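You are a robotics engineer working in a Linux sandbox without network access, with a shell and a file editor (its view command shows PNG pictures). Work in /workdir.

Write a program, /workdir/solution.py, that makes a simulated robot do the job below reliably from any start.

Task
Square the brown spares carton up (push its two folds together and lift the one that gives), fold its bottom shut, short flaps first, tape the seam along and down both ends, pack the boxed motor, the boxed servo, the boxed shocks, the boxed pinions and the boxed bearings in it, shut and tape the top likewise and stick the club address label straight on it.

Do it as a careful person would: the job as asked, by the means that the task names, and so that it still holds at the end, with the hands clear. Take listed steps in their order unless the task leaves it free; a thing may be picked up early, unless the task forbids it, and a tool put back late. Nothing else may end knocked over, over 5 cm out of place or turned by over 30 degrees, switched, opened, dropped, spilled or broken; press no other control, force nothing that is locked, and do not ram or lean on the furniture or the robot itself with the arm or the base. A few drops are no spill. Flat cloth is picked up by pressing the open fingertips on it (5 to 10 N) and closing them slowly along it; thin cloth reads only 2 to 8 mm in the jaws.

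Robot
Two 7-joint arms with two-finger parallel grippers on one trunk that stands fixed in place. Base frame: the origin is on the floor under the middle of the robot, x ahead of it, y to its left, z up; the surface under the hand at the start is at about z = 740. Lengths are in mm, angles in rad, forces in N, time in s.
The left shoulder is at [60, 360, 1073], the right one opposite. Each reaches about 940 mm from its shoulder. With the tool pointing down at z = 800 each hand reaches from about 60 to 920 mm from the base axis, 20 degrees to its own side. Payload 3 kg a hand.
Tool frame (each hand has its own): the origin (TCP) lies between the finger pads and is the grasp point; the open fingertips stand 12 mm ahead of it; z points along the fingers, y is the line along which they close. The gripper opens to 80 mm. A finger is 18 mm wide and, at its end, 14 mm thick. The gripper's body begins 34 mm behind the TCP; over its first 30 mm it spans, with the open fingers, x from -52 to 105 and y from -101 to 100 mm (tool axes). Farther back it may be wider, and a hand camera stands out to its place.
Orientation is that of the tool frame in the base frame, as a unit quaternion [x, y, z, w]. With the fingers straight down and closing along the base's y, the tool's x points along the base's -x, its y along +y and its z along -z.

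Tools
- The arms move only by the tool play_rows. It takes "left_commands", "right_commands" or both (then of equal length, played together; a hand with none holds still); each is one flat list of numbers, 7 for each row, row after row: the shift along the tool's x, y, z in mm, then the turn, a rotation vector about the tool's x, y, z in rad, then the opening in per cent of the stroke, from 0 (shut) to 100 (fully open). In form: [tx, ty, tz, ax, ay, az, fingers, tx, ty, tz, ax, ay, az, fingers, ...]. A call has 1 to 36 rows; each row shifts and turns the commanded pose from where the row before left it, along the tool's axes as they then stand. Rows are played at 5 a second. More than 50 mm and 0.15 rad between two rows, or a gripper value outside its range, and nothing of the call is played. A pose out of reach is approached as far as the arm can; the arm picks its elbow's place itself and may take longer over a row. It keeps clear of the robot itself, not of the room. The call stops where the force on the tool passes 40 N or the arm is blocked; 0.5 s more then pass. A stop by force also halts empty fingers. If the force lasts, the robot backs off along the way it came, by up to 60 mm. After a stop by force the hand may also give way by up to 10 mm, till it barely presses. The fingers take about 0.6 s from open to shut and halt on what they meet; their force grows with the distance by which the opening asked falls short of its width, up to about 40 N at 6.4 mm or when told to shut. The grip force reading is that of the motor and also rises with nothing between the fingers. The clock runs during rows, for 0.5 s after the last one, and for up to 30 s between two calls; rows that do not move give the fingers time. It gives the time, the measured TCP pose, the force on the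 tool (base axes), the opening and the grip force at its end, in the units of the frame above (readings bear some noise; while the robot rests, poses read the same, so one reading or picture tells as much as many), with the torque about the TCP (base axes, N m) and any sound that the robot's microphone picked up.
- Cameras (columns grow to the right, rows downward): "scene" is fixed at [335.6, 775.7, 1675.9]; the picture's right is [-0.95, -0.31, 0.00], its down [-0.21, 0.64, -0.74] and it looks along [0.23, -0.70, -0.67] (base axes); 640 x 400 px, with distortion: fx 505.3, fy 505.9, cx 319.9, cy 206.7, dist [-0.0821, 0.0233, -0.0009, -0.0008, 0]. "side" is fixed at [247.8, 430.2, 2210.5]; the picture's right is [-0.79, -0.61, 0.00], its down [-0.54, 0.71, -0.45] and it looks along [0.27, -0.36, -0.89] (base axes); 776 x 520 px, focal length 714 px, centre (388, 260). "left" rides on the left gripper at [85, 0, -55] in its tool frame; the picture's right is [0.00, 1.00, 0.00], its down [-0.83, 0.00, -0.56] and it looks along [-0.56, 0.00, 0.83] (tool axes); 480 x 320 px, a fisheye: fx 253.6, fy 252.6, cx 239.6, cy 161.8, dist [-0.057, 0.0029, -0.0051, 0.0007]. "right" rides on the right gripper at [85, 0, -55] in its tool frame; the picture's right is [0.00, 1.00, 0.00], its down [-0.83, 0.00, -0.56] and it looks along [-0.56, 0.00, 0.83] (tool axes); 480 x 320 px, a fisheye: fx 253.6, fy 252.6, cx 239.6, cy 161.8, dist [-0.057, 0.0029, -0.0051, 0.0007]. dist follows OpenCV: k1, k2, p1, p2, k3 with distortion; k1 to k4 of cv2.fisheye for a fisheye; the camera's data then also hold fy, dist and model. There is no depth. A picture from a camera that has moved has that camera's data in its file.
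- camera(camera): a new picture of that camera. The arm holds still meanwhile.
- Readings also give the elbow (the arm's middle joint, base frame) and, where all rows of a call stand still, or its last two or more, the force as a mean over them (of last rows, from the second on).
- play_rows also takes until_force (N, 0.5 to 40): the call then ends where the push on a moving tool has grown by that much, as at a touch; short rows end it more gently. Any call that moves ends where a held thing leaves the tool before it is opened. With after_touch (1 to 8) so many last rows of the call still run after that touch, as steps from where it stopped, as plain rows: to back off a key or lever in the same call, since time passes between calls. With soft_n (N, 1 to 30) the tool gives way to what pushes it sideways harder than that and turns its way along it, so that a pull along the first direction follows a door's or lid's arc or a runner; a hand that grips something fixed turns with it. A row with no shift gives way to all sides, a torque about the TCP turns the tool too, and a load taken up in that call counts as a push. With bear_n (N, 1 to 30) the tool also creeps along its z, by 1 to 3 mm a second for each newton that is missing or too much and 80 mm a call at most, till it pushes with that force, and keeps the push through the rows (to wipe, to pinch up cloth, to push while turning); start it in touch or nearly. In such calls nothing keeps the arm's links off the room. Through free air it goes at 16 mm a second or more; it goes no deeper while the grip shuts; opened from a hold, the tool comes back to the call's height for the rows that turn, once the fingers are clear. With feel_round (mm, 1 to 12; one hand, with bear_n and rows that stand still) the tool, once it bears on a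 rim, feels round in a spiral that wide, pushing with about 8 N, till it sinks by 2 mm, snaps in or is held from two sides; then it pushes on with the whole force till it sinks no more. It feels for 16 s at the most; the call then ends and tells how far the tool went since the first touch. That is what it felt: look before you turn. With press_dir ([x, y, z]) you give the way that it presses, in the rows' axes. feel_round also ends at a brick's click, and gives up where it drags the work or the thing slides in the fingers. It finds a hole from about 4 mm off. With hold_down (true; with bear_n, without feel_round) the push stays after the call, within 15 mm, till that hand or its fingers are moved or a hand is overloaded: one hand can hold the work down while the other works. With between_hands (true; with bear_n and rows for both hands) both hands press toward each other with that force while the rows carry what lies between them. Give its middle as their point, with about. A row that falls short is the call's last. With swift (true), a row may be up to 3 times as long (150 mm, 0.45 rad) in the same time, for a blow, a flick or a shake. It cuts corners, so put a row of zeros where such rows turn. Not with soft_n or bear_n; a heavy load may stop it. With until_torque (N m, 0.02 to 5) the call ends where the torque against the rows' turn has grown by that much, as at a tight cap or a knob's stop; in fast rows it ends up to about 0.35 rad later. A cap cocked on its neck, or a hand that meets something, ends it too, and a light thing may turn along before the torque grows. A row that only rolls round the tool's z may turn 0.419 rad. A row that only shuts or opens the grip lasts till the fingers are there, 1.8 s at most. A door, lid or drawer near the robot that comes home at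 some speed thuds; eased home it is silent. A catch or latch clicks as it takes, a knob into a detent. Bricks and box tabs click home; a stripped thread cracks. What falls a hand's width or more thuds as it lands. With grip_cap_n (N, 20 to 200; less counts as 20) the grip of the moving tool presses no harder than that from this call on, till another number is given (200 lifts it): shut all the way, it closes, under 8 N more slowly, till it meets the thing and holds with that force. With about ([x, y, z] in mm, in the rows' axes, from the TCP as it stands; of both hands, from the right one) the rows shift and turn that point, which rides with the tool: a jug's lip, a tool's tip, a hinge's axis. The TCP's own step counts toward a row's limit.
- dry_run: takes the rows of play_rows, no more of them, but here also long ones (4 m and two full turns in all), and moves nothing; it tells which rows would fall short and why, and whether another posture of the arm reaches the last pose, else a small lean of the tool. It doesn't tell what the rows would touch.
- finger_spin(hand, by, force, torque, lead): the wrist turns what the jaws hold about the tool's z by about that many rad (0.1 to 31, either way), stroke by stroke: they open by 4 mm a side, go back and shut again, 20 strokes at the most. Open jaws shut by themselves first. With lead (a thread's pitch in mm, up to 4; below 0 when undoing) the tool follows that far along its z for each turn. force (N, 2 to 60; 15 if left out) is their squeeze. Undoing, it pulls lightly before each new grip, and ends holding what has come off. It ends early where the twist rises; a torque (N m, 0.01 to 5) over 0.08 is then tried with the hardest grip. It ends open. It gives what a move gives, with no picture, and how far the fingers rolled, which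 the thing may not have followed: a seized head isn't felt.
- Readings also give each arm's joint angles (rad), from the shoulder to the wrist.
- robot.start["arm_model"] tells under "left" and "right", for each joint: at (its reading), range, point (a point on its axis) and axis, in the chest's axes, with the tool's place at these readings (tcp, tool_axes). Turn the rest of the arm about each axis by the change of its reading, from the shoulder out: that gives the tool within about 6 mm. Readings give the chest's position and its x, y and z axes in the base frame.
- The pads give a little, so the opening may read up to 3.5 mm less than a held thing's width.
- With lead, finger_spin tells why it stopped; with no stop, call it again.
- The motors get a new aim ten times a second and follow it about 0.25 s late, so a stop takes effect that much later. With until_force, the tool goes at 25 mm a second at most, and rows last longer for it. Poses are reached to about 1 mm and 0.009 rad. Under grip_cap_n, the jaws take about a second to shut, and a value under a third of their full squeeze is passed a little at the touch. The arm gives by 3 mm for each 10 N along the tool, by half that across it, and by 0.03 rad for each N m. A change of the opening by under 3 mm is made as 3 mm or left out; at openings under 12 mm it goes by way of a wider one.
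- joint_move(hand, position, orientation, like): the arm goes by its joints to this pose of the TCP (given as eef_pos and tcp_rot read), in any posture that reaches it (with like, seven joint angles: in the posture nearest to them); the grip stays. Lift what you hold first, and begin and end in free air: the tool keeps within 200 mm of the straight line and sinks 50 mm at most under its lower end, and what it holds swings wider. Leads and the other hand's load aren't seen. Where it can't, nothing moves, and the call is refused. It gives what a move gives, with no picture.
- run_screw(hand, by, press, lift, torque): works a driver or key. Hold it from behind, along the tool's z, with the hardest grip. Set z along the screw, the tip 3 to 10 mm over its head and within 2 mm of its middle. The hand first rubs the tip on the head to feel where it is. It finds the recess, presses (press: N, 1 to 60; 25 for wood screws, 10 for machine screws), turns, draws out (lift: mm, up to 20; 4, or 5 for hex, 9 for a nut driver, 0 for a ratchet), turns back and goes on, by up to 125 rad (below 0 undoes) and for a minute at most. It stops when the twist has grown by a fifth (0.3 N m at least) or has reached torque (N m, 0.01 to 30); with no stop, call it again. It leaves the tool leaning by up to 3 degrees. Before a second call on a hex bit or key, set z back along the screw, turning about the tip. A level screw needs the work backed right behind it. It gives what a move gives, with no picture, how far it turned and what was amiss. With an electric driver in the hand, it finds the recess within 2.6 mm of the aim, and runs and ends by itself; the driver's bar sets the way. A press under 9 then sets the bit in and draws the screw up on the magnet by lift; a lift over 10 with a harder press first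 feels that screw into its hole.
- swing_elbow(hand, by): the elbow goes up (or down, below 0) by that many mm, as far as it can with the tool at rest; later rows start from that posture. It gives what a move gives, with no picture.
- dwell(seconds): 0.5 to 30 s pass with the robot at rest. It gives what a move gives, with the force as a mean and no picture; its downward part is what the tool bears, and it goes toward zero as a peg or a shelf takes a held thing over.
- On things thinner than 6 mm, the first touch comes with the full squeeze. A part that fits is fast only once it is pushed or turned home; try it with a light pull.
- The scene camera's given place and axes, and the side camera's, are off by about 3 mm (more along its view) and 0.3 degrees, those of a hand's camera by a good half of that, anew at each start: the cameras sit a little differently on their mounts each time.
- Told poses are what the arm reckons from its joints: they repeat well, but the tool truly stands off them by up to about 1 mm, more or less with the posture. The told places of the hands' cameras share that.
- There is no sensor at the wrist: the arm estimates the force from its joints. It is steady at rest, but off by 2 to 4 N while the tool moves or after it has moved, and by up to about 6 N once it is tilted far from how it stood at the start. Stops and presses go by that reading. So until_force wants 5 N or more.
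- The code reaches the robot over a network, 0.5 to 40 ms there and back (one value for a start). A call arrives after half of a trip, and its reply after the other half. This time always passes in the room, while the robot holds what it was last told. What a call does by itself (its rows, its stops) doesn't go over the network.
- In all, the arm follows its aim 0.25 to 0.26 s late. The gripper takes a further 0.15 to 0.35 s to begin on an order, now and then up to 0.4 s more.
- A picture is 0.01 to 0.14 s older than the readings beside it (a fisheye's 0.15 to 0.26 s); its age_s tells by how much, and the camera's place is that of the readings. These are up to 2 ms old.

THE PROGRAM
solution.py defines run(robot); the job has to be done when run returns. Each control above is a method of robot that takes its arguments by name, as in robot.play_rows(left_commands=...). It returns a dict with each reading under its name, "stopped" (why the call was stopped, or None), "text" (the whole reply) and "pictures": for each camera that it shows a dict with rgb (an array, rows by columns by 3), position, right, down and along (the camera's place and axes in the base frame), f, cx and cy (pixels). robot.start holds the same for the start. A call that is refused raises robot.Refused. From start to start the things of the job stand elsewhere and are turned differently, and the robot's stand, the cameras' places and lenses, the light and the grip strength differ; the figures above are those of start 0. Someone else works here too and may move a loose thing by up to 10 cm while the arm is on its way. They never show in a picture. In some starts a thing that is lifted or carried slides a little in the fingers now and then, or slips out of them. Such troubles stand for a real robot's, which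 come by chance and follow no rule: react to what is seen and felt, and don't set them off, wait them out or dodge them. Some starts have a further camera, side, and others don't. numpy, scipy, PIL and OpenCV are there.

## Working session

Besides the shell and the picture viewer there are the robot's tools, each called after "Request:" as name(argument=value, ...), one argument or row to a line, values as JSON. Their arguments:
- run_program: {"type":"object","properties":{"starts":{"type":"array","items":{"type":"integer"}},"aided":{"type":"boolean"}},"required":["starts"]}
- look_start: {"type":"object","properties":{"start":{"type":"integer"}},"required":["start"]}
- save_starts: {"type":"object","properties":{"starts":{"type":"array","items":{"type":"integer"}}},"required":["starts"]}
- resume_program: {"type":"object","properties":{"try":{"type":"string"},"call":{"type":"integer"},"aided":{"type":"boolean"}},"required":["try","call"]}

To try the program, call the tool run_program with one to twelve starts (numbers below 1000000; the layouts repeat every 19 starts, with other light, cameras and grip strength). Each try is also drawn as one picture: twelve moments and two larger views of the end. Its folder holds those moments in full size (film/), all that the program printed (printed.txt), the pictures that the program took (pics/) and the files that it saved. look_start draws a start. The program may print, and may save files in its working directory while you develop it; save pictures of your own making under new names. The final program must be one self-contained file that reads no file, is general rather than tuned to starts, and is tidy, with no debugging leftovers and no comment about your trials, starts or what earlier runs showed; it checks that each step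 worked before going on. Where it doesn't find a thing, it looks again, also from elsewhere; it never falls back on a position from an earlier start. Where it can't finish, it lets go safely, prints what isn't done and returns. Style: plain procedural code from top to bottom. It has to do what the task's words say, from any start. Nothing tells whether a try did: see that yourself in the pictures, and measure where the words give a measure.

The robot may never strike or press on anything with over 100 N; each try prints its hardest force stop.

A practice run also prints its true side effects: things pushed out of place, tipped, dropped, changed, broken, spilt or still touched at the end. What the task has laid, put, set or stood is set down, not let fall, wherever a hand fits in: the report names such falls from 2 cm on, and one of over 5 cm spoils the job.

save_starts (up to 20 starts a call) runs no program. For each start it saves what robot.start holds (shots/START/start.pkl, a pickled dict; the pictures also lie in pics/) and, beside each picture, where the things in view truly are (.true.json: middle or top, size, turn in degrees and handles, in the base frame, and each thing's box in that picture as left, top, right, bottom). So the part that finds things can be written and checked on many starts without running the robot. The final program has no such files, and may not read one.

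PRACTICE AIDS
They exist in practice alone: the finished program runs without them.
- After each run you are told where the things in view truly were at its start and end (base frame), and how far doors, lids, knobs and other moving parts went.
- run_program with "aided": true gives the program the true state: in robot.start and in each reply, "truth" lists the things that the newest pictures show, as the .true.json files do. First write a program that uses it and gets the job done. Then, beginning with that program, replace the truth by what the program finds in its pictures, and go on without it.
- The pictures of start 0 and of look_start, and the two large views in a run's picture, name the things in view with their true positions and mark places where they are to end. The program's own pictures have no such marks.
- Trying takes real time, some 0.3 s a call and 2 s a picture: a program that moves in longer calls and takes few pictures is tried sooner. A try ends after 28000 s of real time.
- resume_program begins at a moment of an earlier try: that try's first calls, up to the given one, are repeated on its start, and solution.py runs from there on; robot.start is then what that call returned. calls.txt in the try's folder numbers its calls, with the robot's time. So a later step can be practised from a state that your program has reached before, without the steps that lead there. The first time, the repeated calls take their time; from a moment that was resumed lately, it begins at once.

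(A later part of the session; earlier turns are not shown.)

View /workdir/v/end_113.png

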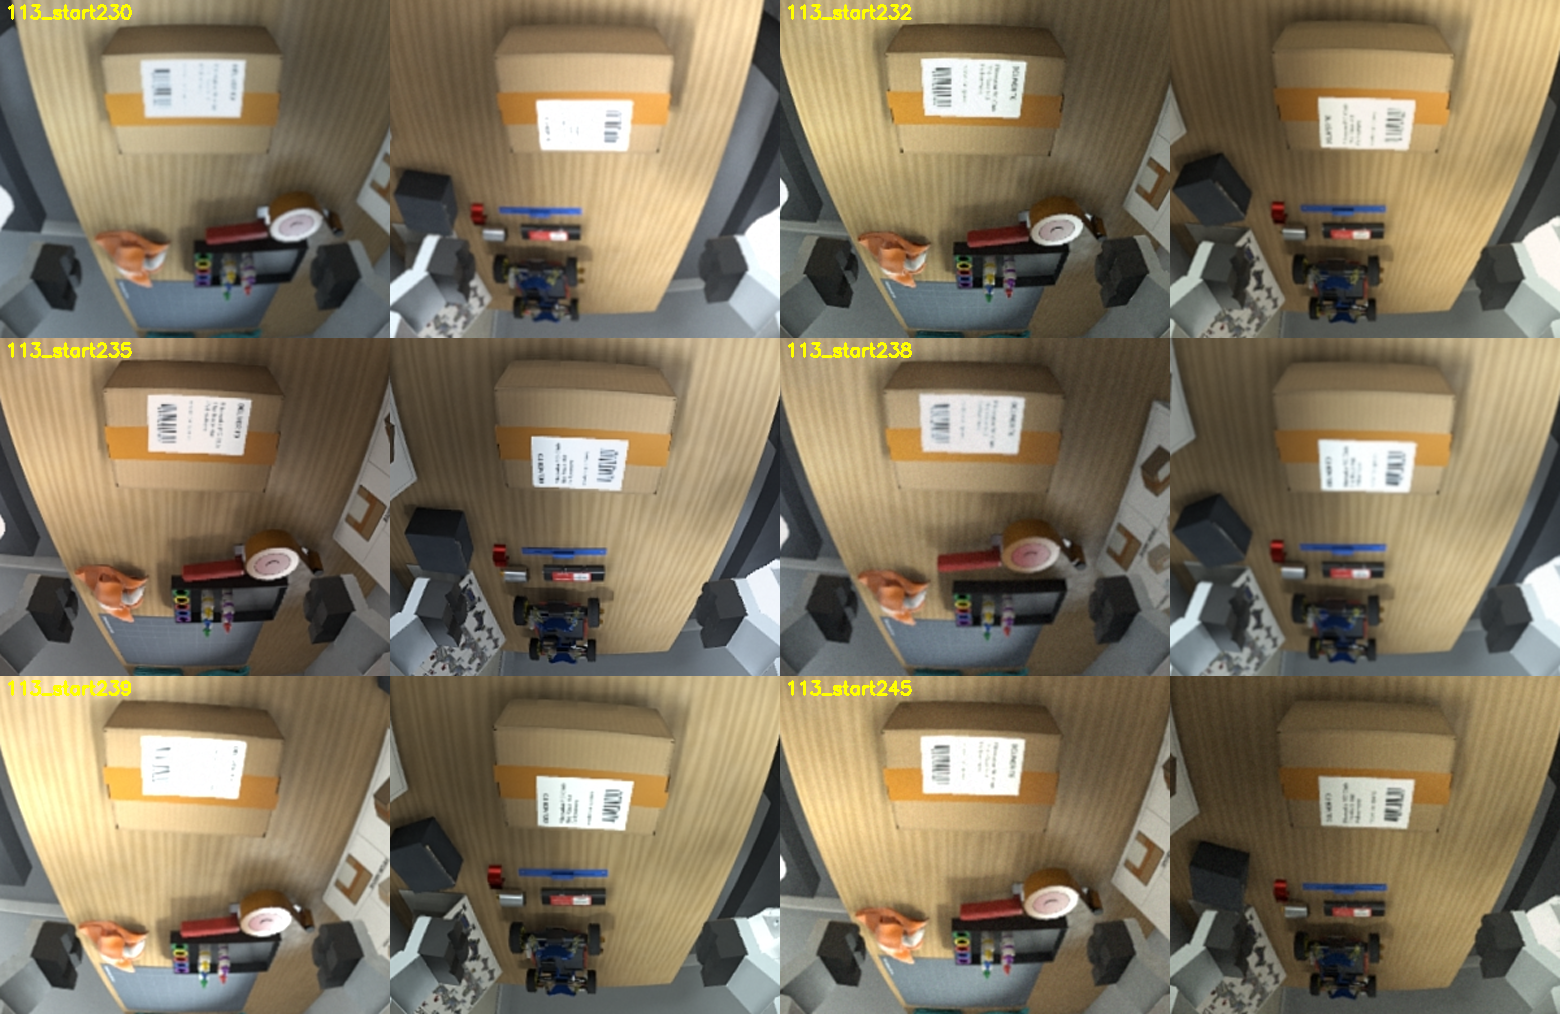

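```bash
cd /workdir && cat base.py see.py
```

```text
"""Make up the spares carton, pack the five boxes in it, tape it shut and label it.

Lengths are in mm and angles in degrees. A pose is a point and a matrix whose columns are the tool's axes.
"""
from contextlib import suppress
from itertools import product

import cv2
import numpy as np
from numpy.linalg import norm
from scipy.ndimage import grey_dilation
from scipy.spatial.distance import cdist
from scipy.spatial.transform import Rotation as Rot

X, Y, Z = np.eye(3)
TABLE = 740.0
HANDS = ('left', 'right')
SIDE = {'left': 1, 'right': -1}
S = {}


class Failed(Exception):
    """A step cannot be finished."""


class Missed(Exception):
    """A move did not go as planned, so the hands draw back and the step is tried anew."""


class Short(Missed):
    """The arm has not got to where it was sent."""


# Geometry

def unit(v):
    v = np.asarray(v, float)
    return v / norm(v)


def rot(axis, deg):
    return Rot.from_rotvec(unit(axis) * np.radians(deg)).as_matrix()


def sin(deg):
    return np.sin(np.radians(deg))


def cos(deg):
    return np.cos(np.radians(deg))


def heading(deg):
    return np.array([cos(deg), sin(deg), 0.0])


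def wrap(deg, period=360.0):
    return (deg + period / 2) % period - period / 2


def tool(z, x):
    """Tool axes with the fingers along z and the camera toward x."""
    z = unit(z)
    x = unit(np.asarray(x, float) - z * np.dot(x, z))
    return np.column_stack([x, np.cross(z, x), z])


def at(point, R, offset):
    """The pose that puts the tool's point `offset` on `point`."""
    return np.asarray(point, float) - R @ np.asarray(offset, float), R


DOWN = tool(-Z, -X)


# Moving the arms

def begin(robot):
    S.update(robot=robot, read=robot.start, heard=[], held=None, way={}, aim={}, grip={}, model=robot.start.get('arm_model'))
    for hand in HANDS:
        S['aim'][hand] = pose(hand)
        S['grip'][hand] = min(80.0, width(hand))


def pose(hand):
    r = S['read']
    return np.array(r[hand + '_eef_pos'], float), Rot.from_quat(r[hand + '_tcp_rot']).as_matrix()


def aim(hand):
    return S['aim'][hand]


def width(hand):
    return S['read'][hand + '_gripper_width']


def force(hand):
    return np.array(S['read'][hand + '_wrist_force'], float)


def heard(reply):
    lines = [line[6:] for line in reply['text'].split('\n') if line.startswith('heard:')]
    return [sound.strip() for line in lines for sound in line.split(',')]


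def between(a, b, share):
    turn = Rot.from_matrix(a[1].T @ b[1]).as_rotvec()
    return a[0] + (b[0] - a[0]) * share, a[1] @ Rot.from_rotvec(turn * share).as_matrix()


def gap(a, b):
    return norm(b[0] - a[0]), Rot.from_matrix(a[1].T @ b[1]).magnitude()


def move(left=None, right=None, speed=220.0, spin=0.7, **options):
    """Take the hands through their poses, in step with each other, on straight lines."""
    paths = {h: ([p] if isinstance(p[0], np.ndarray) else list(p)) for h, p in zip(HANDS, (left, right)) if p is not None}
    legs = max(len(p) for p in paths.values())
    paths = {h: [aim(h)] + p + [p[-1]] * (legs - len(p)) for h, p in paths.items()}
    times = [0.0]
    for k in range(legs):
        gaps = [gap(p[k], p[k + 1]) for p in paths.values()]
        times.append(times[-1] + max(max(d / speed, a / spin, 1e-4) for d, a in gaps))
    count = max(1, int(np.ceil(times[-1] * 5)))
    marks = np.interp(np.linspace(0, times[-1], count + 1)[1:], times, np.arange(legs + 1))
    dense = {h: [between(p[min(int(m), legs - 1)], p[min(int(m), legs - 1) + 1], m - min(int(m), legs - 1))
                 for m in marks] for h, p in paths.items()}
    return play(dense, **options)


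def play(dense, **options):
    """Play poses row by row. Tells whether a touch that was waited for came; any other stop is a miss."""
    count = len(next(iter(dense.values())))
    size = int(np.ceil(count / np.ceil(count / 36)))
    S['way'] = {hand: [aim(hand)] + path for hand, path in dense.items()}
    for first in range(0, count, size):
        commands = {}
        for hand, path in dense.items():
            p, R = aim(hand)
            rows = []
            for q, Q in path[first:first + size]:
                rows += [*(R.T @ (q - p)), *Rot.from_matrix(R.T @ Q).as_rotvec(), S['grip'][hand] / 0.8]
                p, R = q, Q
            commands[hand + '_commands'] = [float(v) for v in rows]
            S['aim'][hand] = p, R
        S['read'] = reply = S['robot'].play_rows(**commands, **options)
        S['heard'] += heard(reply)
        if reply['stopped']:
            S['aim'] = {hand: pose(hand) for hand in HANDS}
            if 'until_force' in options or 'left the tool' in reply['stopped']:
                S['way'] = {}
            if 'until_force' in options:
                return True
            raise Missed(reply['stopped'])
        if 'out of reach' in reply['text']:
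            short = max(gap(aim(hand), pose(hand))[0] for hand in dense) > 12
            S['aim'].update({hand: pose(hand) for hand in dense if short or hand + ' hand out of reach' in reply['text']})
            if short:
                raise Short('out of reach')
    S['way'] = {}
    return False


def retrace():
    """Go back the way that a move came before it was cut short."""
    if S['way']:
        got = np.argmin(sum(np.array([gap(pose(hand), step) for step in way]) @ [1, 150] for hand, way in S['way'].items()))
        move(**{hand: way[got::-1] for hand, way in S['way'].items()}, speed=80, spin=0.5)


def wait(seconds):
    S['read'] = S['robot'].dwell(seconds=seconds)


def go(hand, target, **options):
    return move(**{hand: target}, **options)


def shifted(hand, by):
    return aim(hand)[0] + by, aim(hand)[1]


def lift_hands(height=1010):
    if min(aim(hand)[0][2] for hand in HANDS) < height:
        with suppress(Short):
            move(*[shifted(hand, max(0, height - aim(hand)[0][2]) * Z) for hand in HANDS])


def jaws(left=None, right=None):
    """Set the openings in mm and wait for the fingers."""
    asked = {h: w for h, w in zip(HANDS, (left, right)) if w is not None}
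    S['grip'].update(asked)
    play({h: [aim(h)] * 4 for h in asked})


def holding():
    return S['held'] and S['held'][1] < width(S['held'][0]) < S['held'][2]


def grasp(hand, least, most, put_back):
    """Shut the fingers on a thing whose width lies in this range, and note how to set it down after a miss."""
    jaws(**{hand: 0})
    S['held'] = hand, least, most, put_back
    if not holding():
        raise Missed('the fingers hold nothing')


def let_go(hand, opening):
    S['held'] = None
    jaws(**{hand: opening})


def arm(hand, angles):
    """The tool's pose and the arm's Jacobian at these joint angles."""
    model = S['model'][hand]
    R, t, points, axes = np.eye(3), np.array(S['read']['chest position'], float), [], []
    for point, axis, turn in zip(model['point'], model['axis'], np.subtract(angles, model['at'])):
        points.append(R @ point + t)
        axes.append(R @ axis)
        R = R @ rot(axis, np.degrees(turn))
        t = points[-1] - R @ point
    tcp = R @ model['tcp'] + t
    return tcp, R @ np.transpose(model['tool_axes']), np.hstack([np.cross(axes, tcp - points) / 300, axes]).T


def route(hand, target, steps=24):
    """A straight way to a pose on which the wrist rolls the way round that its range allows."""
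    p, R = aim(hand)
    normal = np.cross(R[:, 2], target[1][:, 2])
    tilt = normal / max(norm(normal), 1e-9) * np.arctan2(norm(normal), R[:, 2] @ target[1][:, 2])
    left_over = (Rot.from_rotvec(tilt).as_matrix() @ R).T @ target[1]
    roll = np.degrees(np.arctan2(left_over[1, 0], left_over[0, 0]))
    way = lambda roll: [(p + (target[0] - p) * s, Rot.from_rotvec(tilt * s).as_matrix() @ R @ rot(Z, roll * s))
                        for s in np.linspace(0, 1, steps + 1)[1:]]
    angles = np.array(S['read'][hand + '_joint angles'], float)
    for q, Q in way(roll):
        tcp, axes, J = arm(hand, angles)
        error = np.r_[(q - tcp) / 300, Rot.from_matrix(Q @ axes.T).as_rotvec()]
        angles += J.T @ np.linalg.solve(J @ J.T + 1e-3 * np.eye(6), error)
    turns = round((angles[6] - np.mean(S['model'][hand]['range'][6])) / (2 * np.pi))
    return way(roll - 360 * turns * np.sign(arm(hand, angles)[2][3:, 6] @ target[1][:, 2]))


def travel(left=None, right=None, **options):
    """Go through free air to these poses."""
    return move(*[None if p is None else route(h, p) for h, p in zip(HANDS, (left, right))], **options)


def posture(hand, target, like):
    """Go to a pose by the joints, so that the arm stands about like these angles."""
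    with suppress(S['robot'].Refused):
        S['read'] = S['robot'].joint_move(hand=hand, position=target[0].tolist(), orientation=Rot.from_matrix(target[1]).as_quat().tolist(), like=like)
        S['aim'][hand] = pose(hand)


def camera_pose(eye, target, top):
    """The tool pose that puts the hand's camera at `eye`, looking at `target`, the picture's top toward `top`."""
    along = unit(np.asarray(target, float) - eye)
    down = unit(-np.asarray(top, float) + along * np.dot(top, along))
    R = tool(0.827 * along - 0.562 * down, -0.562 * along - 0.827 * down)
    return at(eye, R, [85, 0, -55])


# Seeing

def project(view, points):
    """Pixels of these points in a hand camera's picture."""
    q = (points - np.array(view['position'])) @ np.transpose([view['right'], view['down'], view['along']])
    r = np.maximum(np.hypot(q[..., 0], q[..., 1]), 1e-9)
    angle = np.arctan2(r, q[..., 2])
    scale = angle * np.polyval([*view['dist'][::-1], 1], np.minimum(angle, 1.3) ** 2) / r
    return np.stack([view['cx'] + view['f'] * scale * q[..., 0], view['cy'] + view['fy'] * scale * q[..., 1]], -1).astype(np.float32)


def sample(view, layer, points):
    """A layer of the picture at an array of points with two axes; 0 where the camera does not see them."""
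    pixels = project(view, points)
    return cv2.remap(view[layer], pixels[..., 0], pixels[..., 1], cv2.INTER_LINEAR)


def ramp(value, low, high):
    return np.clip((value - low) / (high - low), 0, 1).astype(np.float32)


def develop(picture, hand):
    """Add layers that tell how surely each pixel is of a colour.

    The colour cast is judged from the wooden table: roughly from the camera's first picture, which shows much of it, then from this one.
    """
    view = dict(picture)
    rgb = cv2.GaussianBlur(picture['rgb'].astype(np.float32) + 2, (0, 0), 0.6) * S['gains'].get(hand, 1)
    rows, columns = np.indices(rgb.shape[:2])
    aside = abs(columns - view['cx'])
    seen = (np.hypot(aside, rows - view['cy']) < 240) & ~((rows > 222) & (aside > 78) & (aside < rows - 80)) & (rows < 305 - aside / 9)
    hue, sat, value = cv2.split(cv2.cvtColor(rgb, cv2.COLOR_RGB2HSV))
    wood = seen & (hue > 18) & (hue < 60) & (sat > 0.18) & (value > 50)
    if wood.mean() > 0.05:
        gains = np.float32([1.18, 1, 0.755] / np.median(rgb[wood] / rgb[wood][:, 1:2], axis=0))
        S['gains'].setdefault(hand, gains)
        rgb *= gains
    hue, sat, value = cv2.split(cv2.cvtColor(rgb, cv2.COLOR_RGB2HSV))
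    tint = lambda low, high, least: ramp(abs(wrap(hue - (low + high) / 2)) - (high - low) / 2, 2, -2) * ramp(sat, least - 0.04, least + 0.04)
    layers = dict(red=tint(-15, 17, 0.15), orange=tint(17, 29.5, 0.33), yellow=tint(42, 62, 0.4), green=tint(85, 180, 0.12),
                  blue=tint(195, 245, 0.2), tape=tint(22, 56, 0.57), white=ramp(sat, 0.18, 0.1) * ramp(value, 60, 90), seen=np.ones_like(hue))
    for colour, *_ in BOXES.values():
        deep = tint(17, 36, 0.66) * (colour == 'orange')
        layers['plain ' + colour] = cv2.morphologyEx(np.maximum(layers[colour], deep), cv2.MORPH_CLOSE, np.ones((5, 5)))
    layers['wood'] = tint(27, 50, 0.12) * ramp(sat, 0.6, 0.5) * ramp(value, 20, 35)
    layers['thing'] = 1 - layers['wood']
    _, patches, sizes, _ = cv2.connectedComponentsWithStats(np.uint8(seen & (layers['wood'] > 0.5)), connectivity=4)
    layers['table'] = layers['wood'] * np.float32(sizes[patches, 4] > 2000)
    bright = value / cv2.dilate(cv2.blur(value * layers['white'] + 1, (9, 9)), np.ones((41, 41)))
    layers['paper'] = cv2.morphologyEx(layers['white'] * ramp(bright, 0.55, 0.75), cv2.MORPH_CLOSE, np.ones((7, 7)))
    layers['vivid'] = layers['thing'] * ramp(sat, 0.35, 0.45) * ramp(value, 40, 60)
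    layers['dark'] = layers['thing'] * ramp(bright, 0.7, 0.5)
    for name, layer in layers.items():
        view[name] = layer * seen
    view['light'] = np.log(rgb + 10)
    return view


def photos(*hands):
    wait(0.5)
    return [develop(S['robot'].camera(camera=hand)['pictures'][hand], hand) for hand in hands]


def plane(centre, half, step, yaw=0):
    """A square grid of points on a level plane, its columns counting along that heading."""
    line = np.arange(-round(half / step), round(half / step) + 1) * step
    return centre + line[None, :, None] * heading(yaw) + line[:, None, None] * heading(yaw + 90)


def fit_solid(view, colours, parts, guess, span, yaws, others=0.6):
    """Fit the silhouette of convex parts to the pixels of these colours, coarsely and then finely. Returns centre, yaw and score."""
    centre, step = np.array(guess, float), 2.0
    size = abs(np.vstack(parts)[:, :2]).max() * 1.3 + 15
    for _ in range(3):
        fits, middle = [], round(size / step)
        for yaw in yaws:
            R, grid = rot(Z, yaw), plane(centre, size + span, step, yaw)
            eye, inside = (view['position'] - centre) @ R, np.zeros((2 * middle + 1,) * 2, np.uint8)
            for part in parts:
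                cells = (eye + (part - eye) * eye[2] / (eye[2] - part[:, 2:]))[:, :2] / step + middle
                cv2.fillConvexPoly(inside, cv2.convexHull(np.int32(np.round(16 * cells))), 1, shift=4)
            ring = (cv2.distanceTransform(1 - inside, cv2.DIST_L2, 3) < 9 / step) - inside
            layer = np.clip(sum(sample(view, colour, grid) for colour in colours), others * sample(view, 'thing', grid), 1)
            table = cv2.matchTemplate(layer, np.float32((inside - ring.astype(float)) / inside.sum()), cv2.TM_CCORR)
            _, score, _, place = cv2.minMaxLoc(table)
            fits.append((centre + R[:, :2] @ (np.array(place) - (len(table) - 1) / 2) * step, yaw, score))
        centre, yaw, score = max(fits, key=lambda fit: fit[2])
        yaws = yaw + np.linspace(-1, 1, 7) * (yaws[1] - yaws[0])
        span, step = 3 * step + 0.1 * span, max(step / 2, size / 150)
    return centre, yaw, score


def block(xs, ys, zs):
    return np.array([[x, y, z] for x in xs for y in ys for z in zs], float)


BOXES = {'motor': ('red', 42, 62, 40), 'servo': ('blue', 44, 56, 26), 'shocks': ('green', 36, 66, 22),
         'pinions': ('yellow', 40, 44, 20), 'bearings': ('orange', 32, 40, 24)}
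HANDLE = block((-152, -22), (-28, -6), (-15, 11))
HUB_UP, PLATE_UP, ON_EDGE = np.eye(3), rot(X, 180), rot(Y, -21) @ rot(X, -90)


def share(view, layer, centre, yaw, across, along):
    """How much of a level rectangle is of this colour."""
    return sample(view, layer, centre + plane(0 * Z, 0.5, 0.04) * [across, along, 0] @ rot(Z, yaw).T).mean()


def peaks(likely, grid, count):
    for _ in range(count):
        _, top, _, place = cv2.minMaxLoc(likely)
        if top > 1e-3:
            yield grid[place[1], place[0]]
        cv2.circle(likely, place, 18, 0, -1)


def box_size(name, top):
    """A box's width, length and height, by the face that it lies on."""
    height, *others = sorted(BOXES[name][1:], key=lambda edge: abs(TABLE + edge - top[2]))
    return np.array([*sorted(others), height], float)


def fit_box(view, name, guess, labelled, *known):
    """Fit a box whose top is labelled or plain. At a new place, it must show its colour and table all round, and should not be old clutter."""
    colour, (across, along, height) = 'plain ' * (not labelled) + BOXES[name][0], box_size(name, guess)
    top, yaw, score = fit_solid(view, (colour, 'white'), [block((-across / 2, across / 2), (-along / 2, along / 2), (0, -height))],
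                                guess, 24, np.arange(0, 180, 7.5))
    on_top = lambda layer, margin=0: share(view, layer, top, yaw, across + margin, along + margin)
    score *= (min(1, on_top('white') / 0.1) if labelled else on_top(colour, -5) ** 2) * on_top('seen', 20) ** 2
    if not known or norm(top - known[0]) > 8:
        sides = [(top + (size / 2 + 9) * heading(yaw + 90 * k), yaw + 90 * k) for k, size in enumerate((across, along) * 2)]
        alone = min(max(share(view, 'wood', spot - down * Z, way, 4, 24) for down in (0, height)) for spot, way in sides)
        score *= min(1, on_top(colour) / 0.1) * min(1, 0.65 + 0.45 * alone)
        if S['views']:
            free = min(vacant(name, plane(top - down * Z, 10, 5)) for down in (0, height / 2, height))
            score *= 1 - (1 - free) * (0.2 if labelled else 0.5)
    return top, yaw, score


def find_box(views, name, *known):
    """The middle of a box's top, the heading of its short side and the score. Once the work has begun, it may have tumbled."""
    colour, *edges = BOXES[name]
    fits = [(None, 0, 0)]
    for height, labelled in [(edges[2], True)] + [(edge, False) for edge in edges if S['views']]:
        middle = np.array([*(known[0][:2] if known else (600, 80)), TABLE + height])
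        grid = plane(middle, 170 if known else 600, 3.0)
        for view in views:
            local = lambda layer, cells: cv2.blur(sample(view, layer, grid), (cells, cells))
            likely = local(colour, 17) * local('white' if labelled else 'plain ' + colour, 7) * local('wood', 41)
            fits += [fit_box(view, name, guess, labelled, *known) for guess in [middle] * len(known) + list(peaks(likely, grid, 3))]
        if labelled and max(fit[2] for fit in fits) > 0.7:
            break
    return max(fits, key=lambda fit: fit[2])


def disc(radius, *heights):
    """Points round the axis of the gun's roll."""
    return np.array([[38 + radius * cos(t), 8.5 + radius * sin(t), z] for t in range(0, 360, 15) for z in heights])


def gun_likeness(view, centre, R):
    """How much of the gun's handle and roll shows in the right colours."""
    sight = unit((view['position'] - centre) @ R)
    on = lambda layer, points: sample(view, layer, (centre + points @ R.T)[None])[0]
    face = [on('red', disc(22, 22)), on('tape', disc(46, 22))] if sight[2] > 0 else on('white', disc(12, -29))
    areas = [*np.maximum(0, (disc(1, 0) - disc(0, 0)) @ sight), 13.5 * abs(sight[2])]
    roll = np.average([*on('tape', disc(54, 0)), np.mean(face)], weights=areas)
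    return roll * on('red', block(range(-140, -40, 10), (-17,), (-2,))).mean()


def find_gun(views):
    """The tape gun by its red handle and the roll beyond: its middle, its heading, the score and how it lies."""
    grid, fits = plane(np.array([600, -280, 780]), 360, 3.0), [(None, 0, 0, HUB_UP)]
    for view in views:
        local = lambda layer, cells: cv2.blur(sample(view, layer, grid), (cells, cells))
        for guess in peaks(local('red', 7) * local('wood', 21), grid, 5):
            handle, along, score = fit_solid(view, ('red',), [block((-65, 65), (-11, 11), (0, -26))], guess, 70, np.arange(0, 180, 7.5), 0)
            for yaw, lie in product((along, along - 180) if score > 0.3 else (), (HUB_UP, PLATE_UP, ON_EDGE)):
                centre = handle + rot(Z, yaw) @ [84, 18 * lie[2, 2], -11]
                sure = score * min(1, share(view, 'tape', centre + 38 * heading(yaw) + 25 * Z, yaw, 100, 100) / 0.1)
                if lie is ON_EDGE:
                    parts = [HANDLE @ lie.T, disc(54, -26, 22) @ lie.T]
                    centre, yaw, sure = fit_solid(view, ('red', 'tape'), parts, centre + 20 * Z, 40, yaw + np.arange(-24, 25, 6.0))
                elif lie is HUB_UP and sure > 0.25:
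                    centre = fit_solid(view, ('red',), [HANDLE, disc(37, 22)], centre, 12, yaw + np.array([0, 1]))[0]
                fits.append((centre, wrap(yaw), sure * gun_likeness(view, centre, rot(Z, yaw) @ lie), lie))
    return max(fits, key=lambda fit: fit[2])


def find_label(views, near=(850, 130), span=220):
    """The label, with its dark feeder behind and beside it: its middle, the heading of its long side and the score."""
    grid, fits = plane(np.array([*near[:2], 815]), span + 70, 3.0), [(None, 0, 0)]
    for view in views:
        local = lambda layer, cells: cv2.blur(sample(view, layer, grid), (cells, cells))
        for guess in peaks(local('paper', 23) * local('dark', 47) * local('wood', 71), grid, 4):
            top, yaw, score = fit_solid(view, ('paper',), [block((-57, 57), (-38, 38), (0,))], guess, 40, np.arange(-60, 61, 6.0), 0)
            feeder = [share(view, 'dark', top + rot(Z, yaw) @ [x, y, 0], yaw, *size)
                      for x, y, size in ((74, 0, (18, 100)), (20, 52, (100, 12)), (20, -52, (100, 12)))]
            fits.append((top, yaw, score * min(feeder)))
    return max(fits, key=lambda fit: fit[2])


# The carton's state is the height of its top or rim, the angles of its long and short upper flaps (90 is shut), and its skew.

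FLAT, TUBE, ON_FLAPS, UPRIGHT = 750, 888, 912, 843
TUCKED, TAPED = 88, 90
FLAP = 70
CELL, WAYS = 1.5, 8


def states(top, longs=(0,), shorts=(0,), skews=(0,)):
    return [(top, long, short, skew) for long in longs for short in shorts for skew in skews]


def carton_panels(top, long, short, skew):
    """The carton as flat panels, each a corner and two sides."""
    ring = np.array([[x + y * sin(skew), y, 0] for x, y in ((-102, -72), (102, -72), (102, 72), (-102, 72))])
    sides = list(zip(ring, np.roll(ring, -1, 0) - ring))
    if top == FLAT:
        panels = [((x, y, -2), (run, 0, 5), 70 * Y) for x, run in ((-170, 137), (170, -197)) for y in (-121, 51)]
        panels += [((-170, -51, -2), 340 * X, 102 * Y)]
    elif top == TUBE:
        panels = [(corner[[0, 2, 1]] + [0, y, -72], side[[0, 2, 1]], run * Y) for corner, side in sides for y, run in ((-121, 70), (-51, 102), (51, 70))]
    else:
        panels = [((-104, -24, 3), 208 * X, 48 * Y)] * (long == TAPED)
        for (corner, side), angle, sunk in zip(sides, (long, short) * 2, (0, 4) * 2):
            flap = (FLAP + sunk / 2) * (Z * cos(angle) + np.cross(Z, unit(side)) * sin(angle))
            panels += [(corner - sunk * Z, side, (TABLE + sunk - top) * Z), (corner - sunk * Z, side, flap)]
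    return np.array(panels, float) + [top * Z, 0 * Z, 0 * Z]


def seen_edges(panels, eye):
    """Points along the panels' edges that no panel hides from the eye, and the edges' directions there."""
    edges = [edge for corner, u, v in panels for edge in ((corner, u), (corner + v, u), (corner, v), (corner + u, v))]
    marks = [(start + side * share, unit(side)) for start, side in edges for share in np.arange(4.5, norm(side), 9) / norm(side)]
    points, ways = np.transpose(marks, (1, 0, 2))
    shows = np.ones(len(points), bool)
    for corner, u, v in panels:
        frame = np.linalg.inv([u, v, unit(np.cross(u, v))])
        p, e = (points - corner) @ frame, (eye - corner) @ frame
        hit = p + (e - p) * p[:, 2:] / (p[:, 2:] - e[2] + 1e-9)
        shows &= ~((p[:, 2] * np.sign(e[2]) < -2.5) & (abs(hit[:, :2] - 0.5) < 0.505).all(1))
    return points[shows], ways[shows]


def edge_maps(view, origin):
    """For each direction, how much more surely than round about a straight edge runs through each cell of a level grid."""
    grid = plane(origin, 390, CELL)
    light = cv2.GaussianBlur(sample(view, 'light', grid), (0, 0), 0.6)
    seen = cv2.erode(np.float32(sample(view, 'seen', grid) > 0.99), np.ones((7, 7)))[..., None]
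    dx, dy = [seen * cv2.Sobel(light, -1, order, 1 - order) / (8 * CELL) for order in (1, 0)]
    (v, u), maps = np.mgrid[-5:6, -5:6], []
    for angle in np.arange(WAYS) * 180 / WAYS:
        line = np.float32(np.clip(1 - abs(v * cos(angle) - u * sin(angle)), 0, 1) * (np.hypot(u, v) <= 5))
        strength = (cv2.filter2D(np.float32(dy * cos(angle) - dx * sin(angle)), -1, line / line.sum()) ** 2).sum(2)
        sure = cv2.GaussianBlur(strength / (strength + 0.025 ** 2), (0, 0), 1.0)
        maps.append(sure - cv2.blur(sure, (17, 17)) - 0.05 * seen[..., 0])
    return np.array(maps)


def edge_scores(view, maps, origin, panels, shifts):
    """How well the panels' edges lie on those of the picture, for a table of shifts along y and x.

    Edges that coincide count once, and the camera may be a few mm off its told place.
    """
    eye = np.array(view['position'])
    points, ways = seen_edges(panels, eye)
    scale = (eye[2] - origin[2]) / (eye[2] - points[:, 2:])
    places = (eye - origin + (points - eye) * scale)[:, :2]
    ways = ways + (points - eye) * ways[:, 2:] / (eye[2] - points[:, 2:])
    way = np.round(np.arctan2(ways[:, 1], ways[:, 0]) / np.pi * WAYS).astype(int) % WAYS
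    crowd = (np.clip(1 - cdist(places, places) / 12, 0, 1) * (way == way[:, None])).sum(1)
    cells = np.round((places[..., None] + scale[..., None] * shifts) / CELL).astype(int) + maps.shape[1] // 2
    cells = np.clip(cells, 0, maps.shape[1] - 1)
    table = np.tensordot(np.float32(1 / crowd), maps[way[:, None, None], cells[:, 1, :, None], cells[:, 0, None, :]], 1)
    off = np.arange(-6, 6.1, shifts[1] - shifts[0]) ** 2
    return grey_dilation(table, structure=-0.12 * (off + off[:, None]))


def fit_carton(views, candidates, near, span, yaws):
    """The middle of the carton's top, its yaw, the score and its state, refined from the likeliest of these states."""
    origin = np.array([*near[:2], np.mean([state[0] for state in candidates])])
    maps = [edge_maps(view, origin) for view in views]

    def best(options, yaws, centre, span, step, doubt=0):
        shifts, fits = np.arange(-span, span + step / 2, step), []
        for state in options:
            for yaw in yaws:
                panels = carton_panels(*state) @ rot(Z, yaw).T + [centre * [1, 1, 0], 0 * Z, 0 * Z]
                table = np.mean([edge_scores(*pair, origin, panels, shifts) for pair in zip(views, maps)], axis=0)
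                _, score, _, (i, j) = cv2.minMaxLoc(table - doubt * np.hypot(shifts, shifts[:, None]))
                fits.append((np.array([centre[0] + shifts[i], centre[1] + shifts[j], state[0]]), yaw, score, state))
        return max(fits, key=lambda fit: fit[2])

    def refined(top, yaw, _, state):
        for k, step in ((3, 2), (1, 5), (2, 5)) * 2:
            top, yaw, score, state = best([state], yaw + np.arange(-3, 3.1, 0.5), top, 5, 0.5)
            if state[0] != FLAT and state[k] < TUCKED and (k == 3 or state[0] != TUBE):
                top, yaw, score, state = best([(*state[:k], state[k] + step * n, *state[k + 1:]) for n in range(-3, 4)], [yaw], top, 4, 1)
        return top, yaw, score, state

    rough = sorted([best([state], yaws, origin, span, 3, 0.04 * (span < 200)) for state in candidates], key=lambda fit: -fit[2])
    return max([refined(*fit) for fit in rough[:3]], key=lambda fit: fit[2])
```

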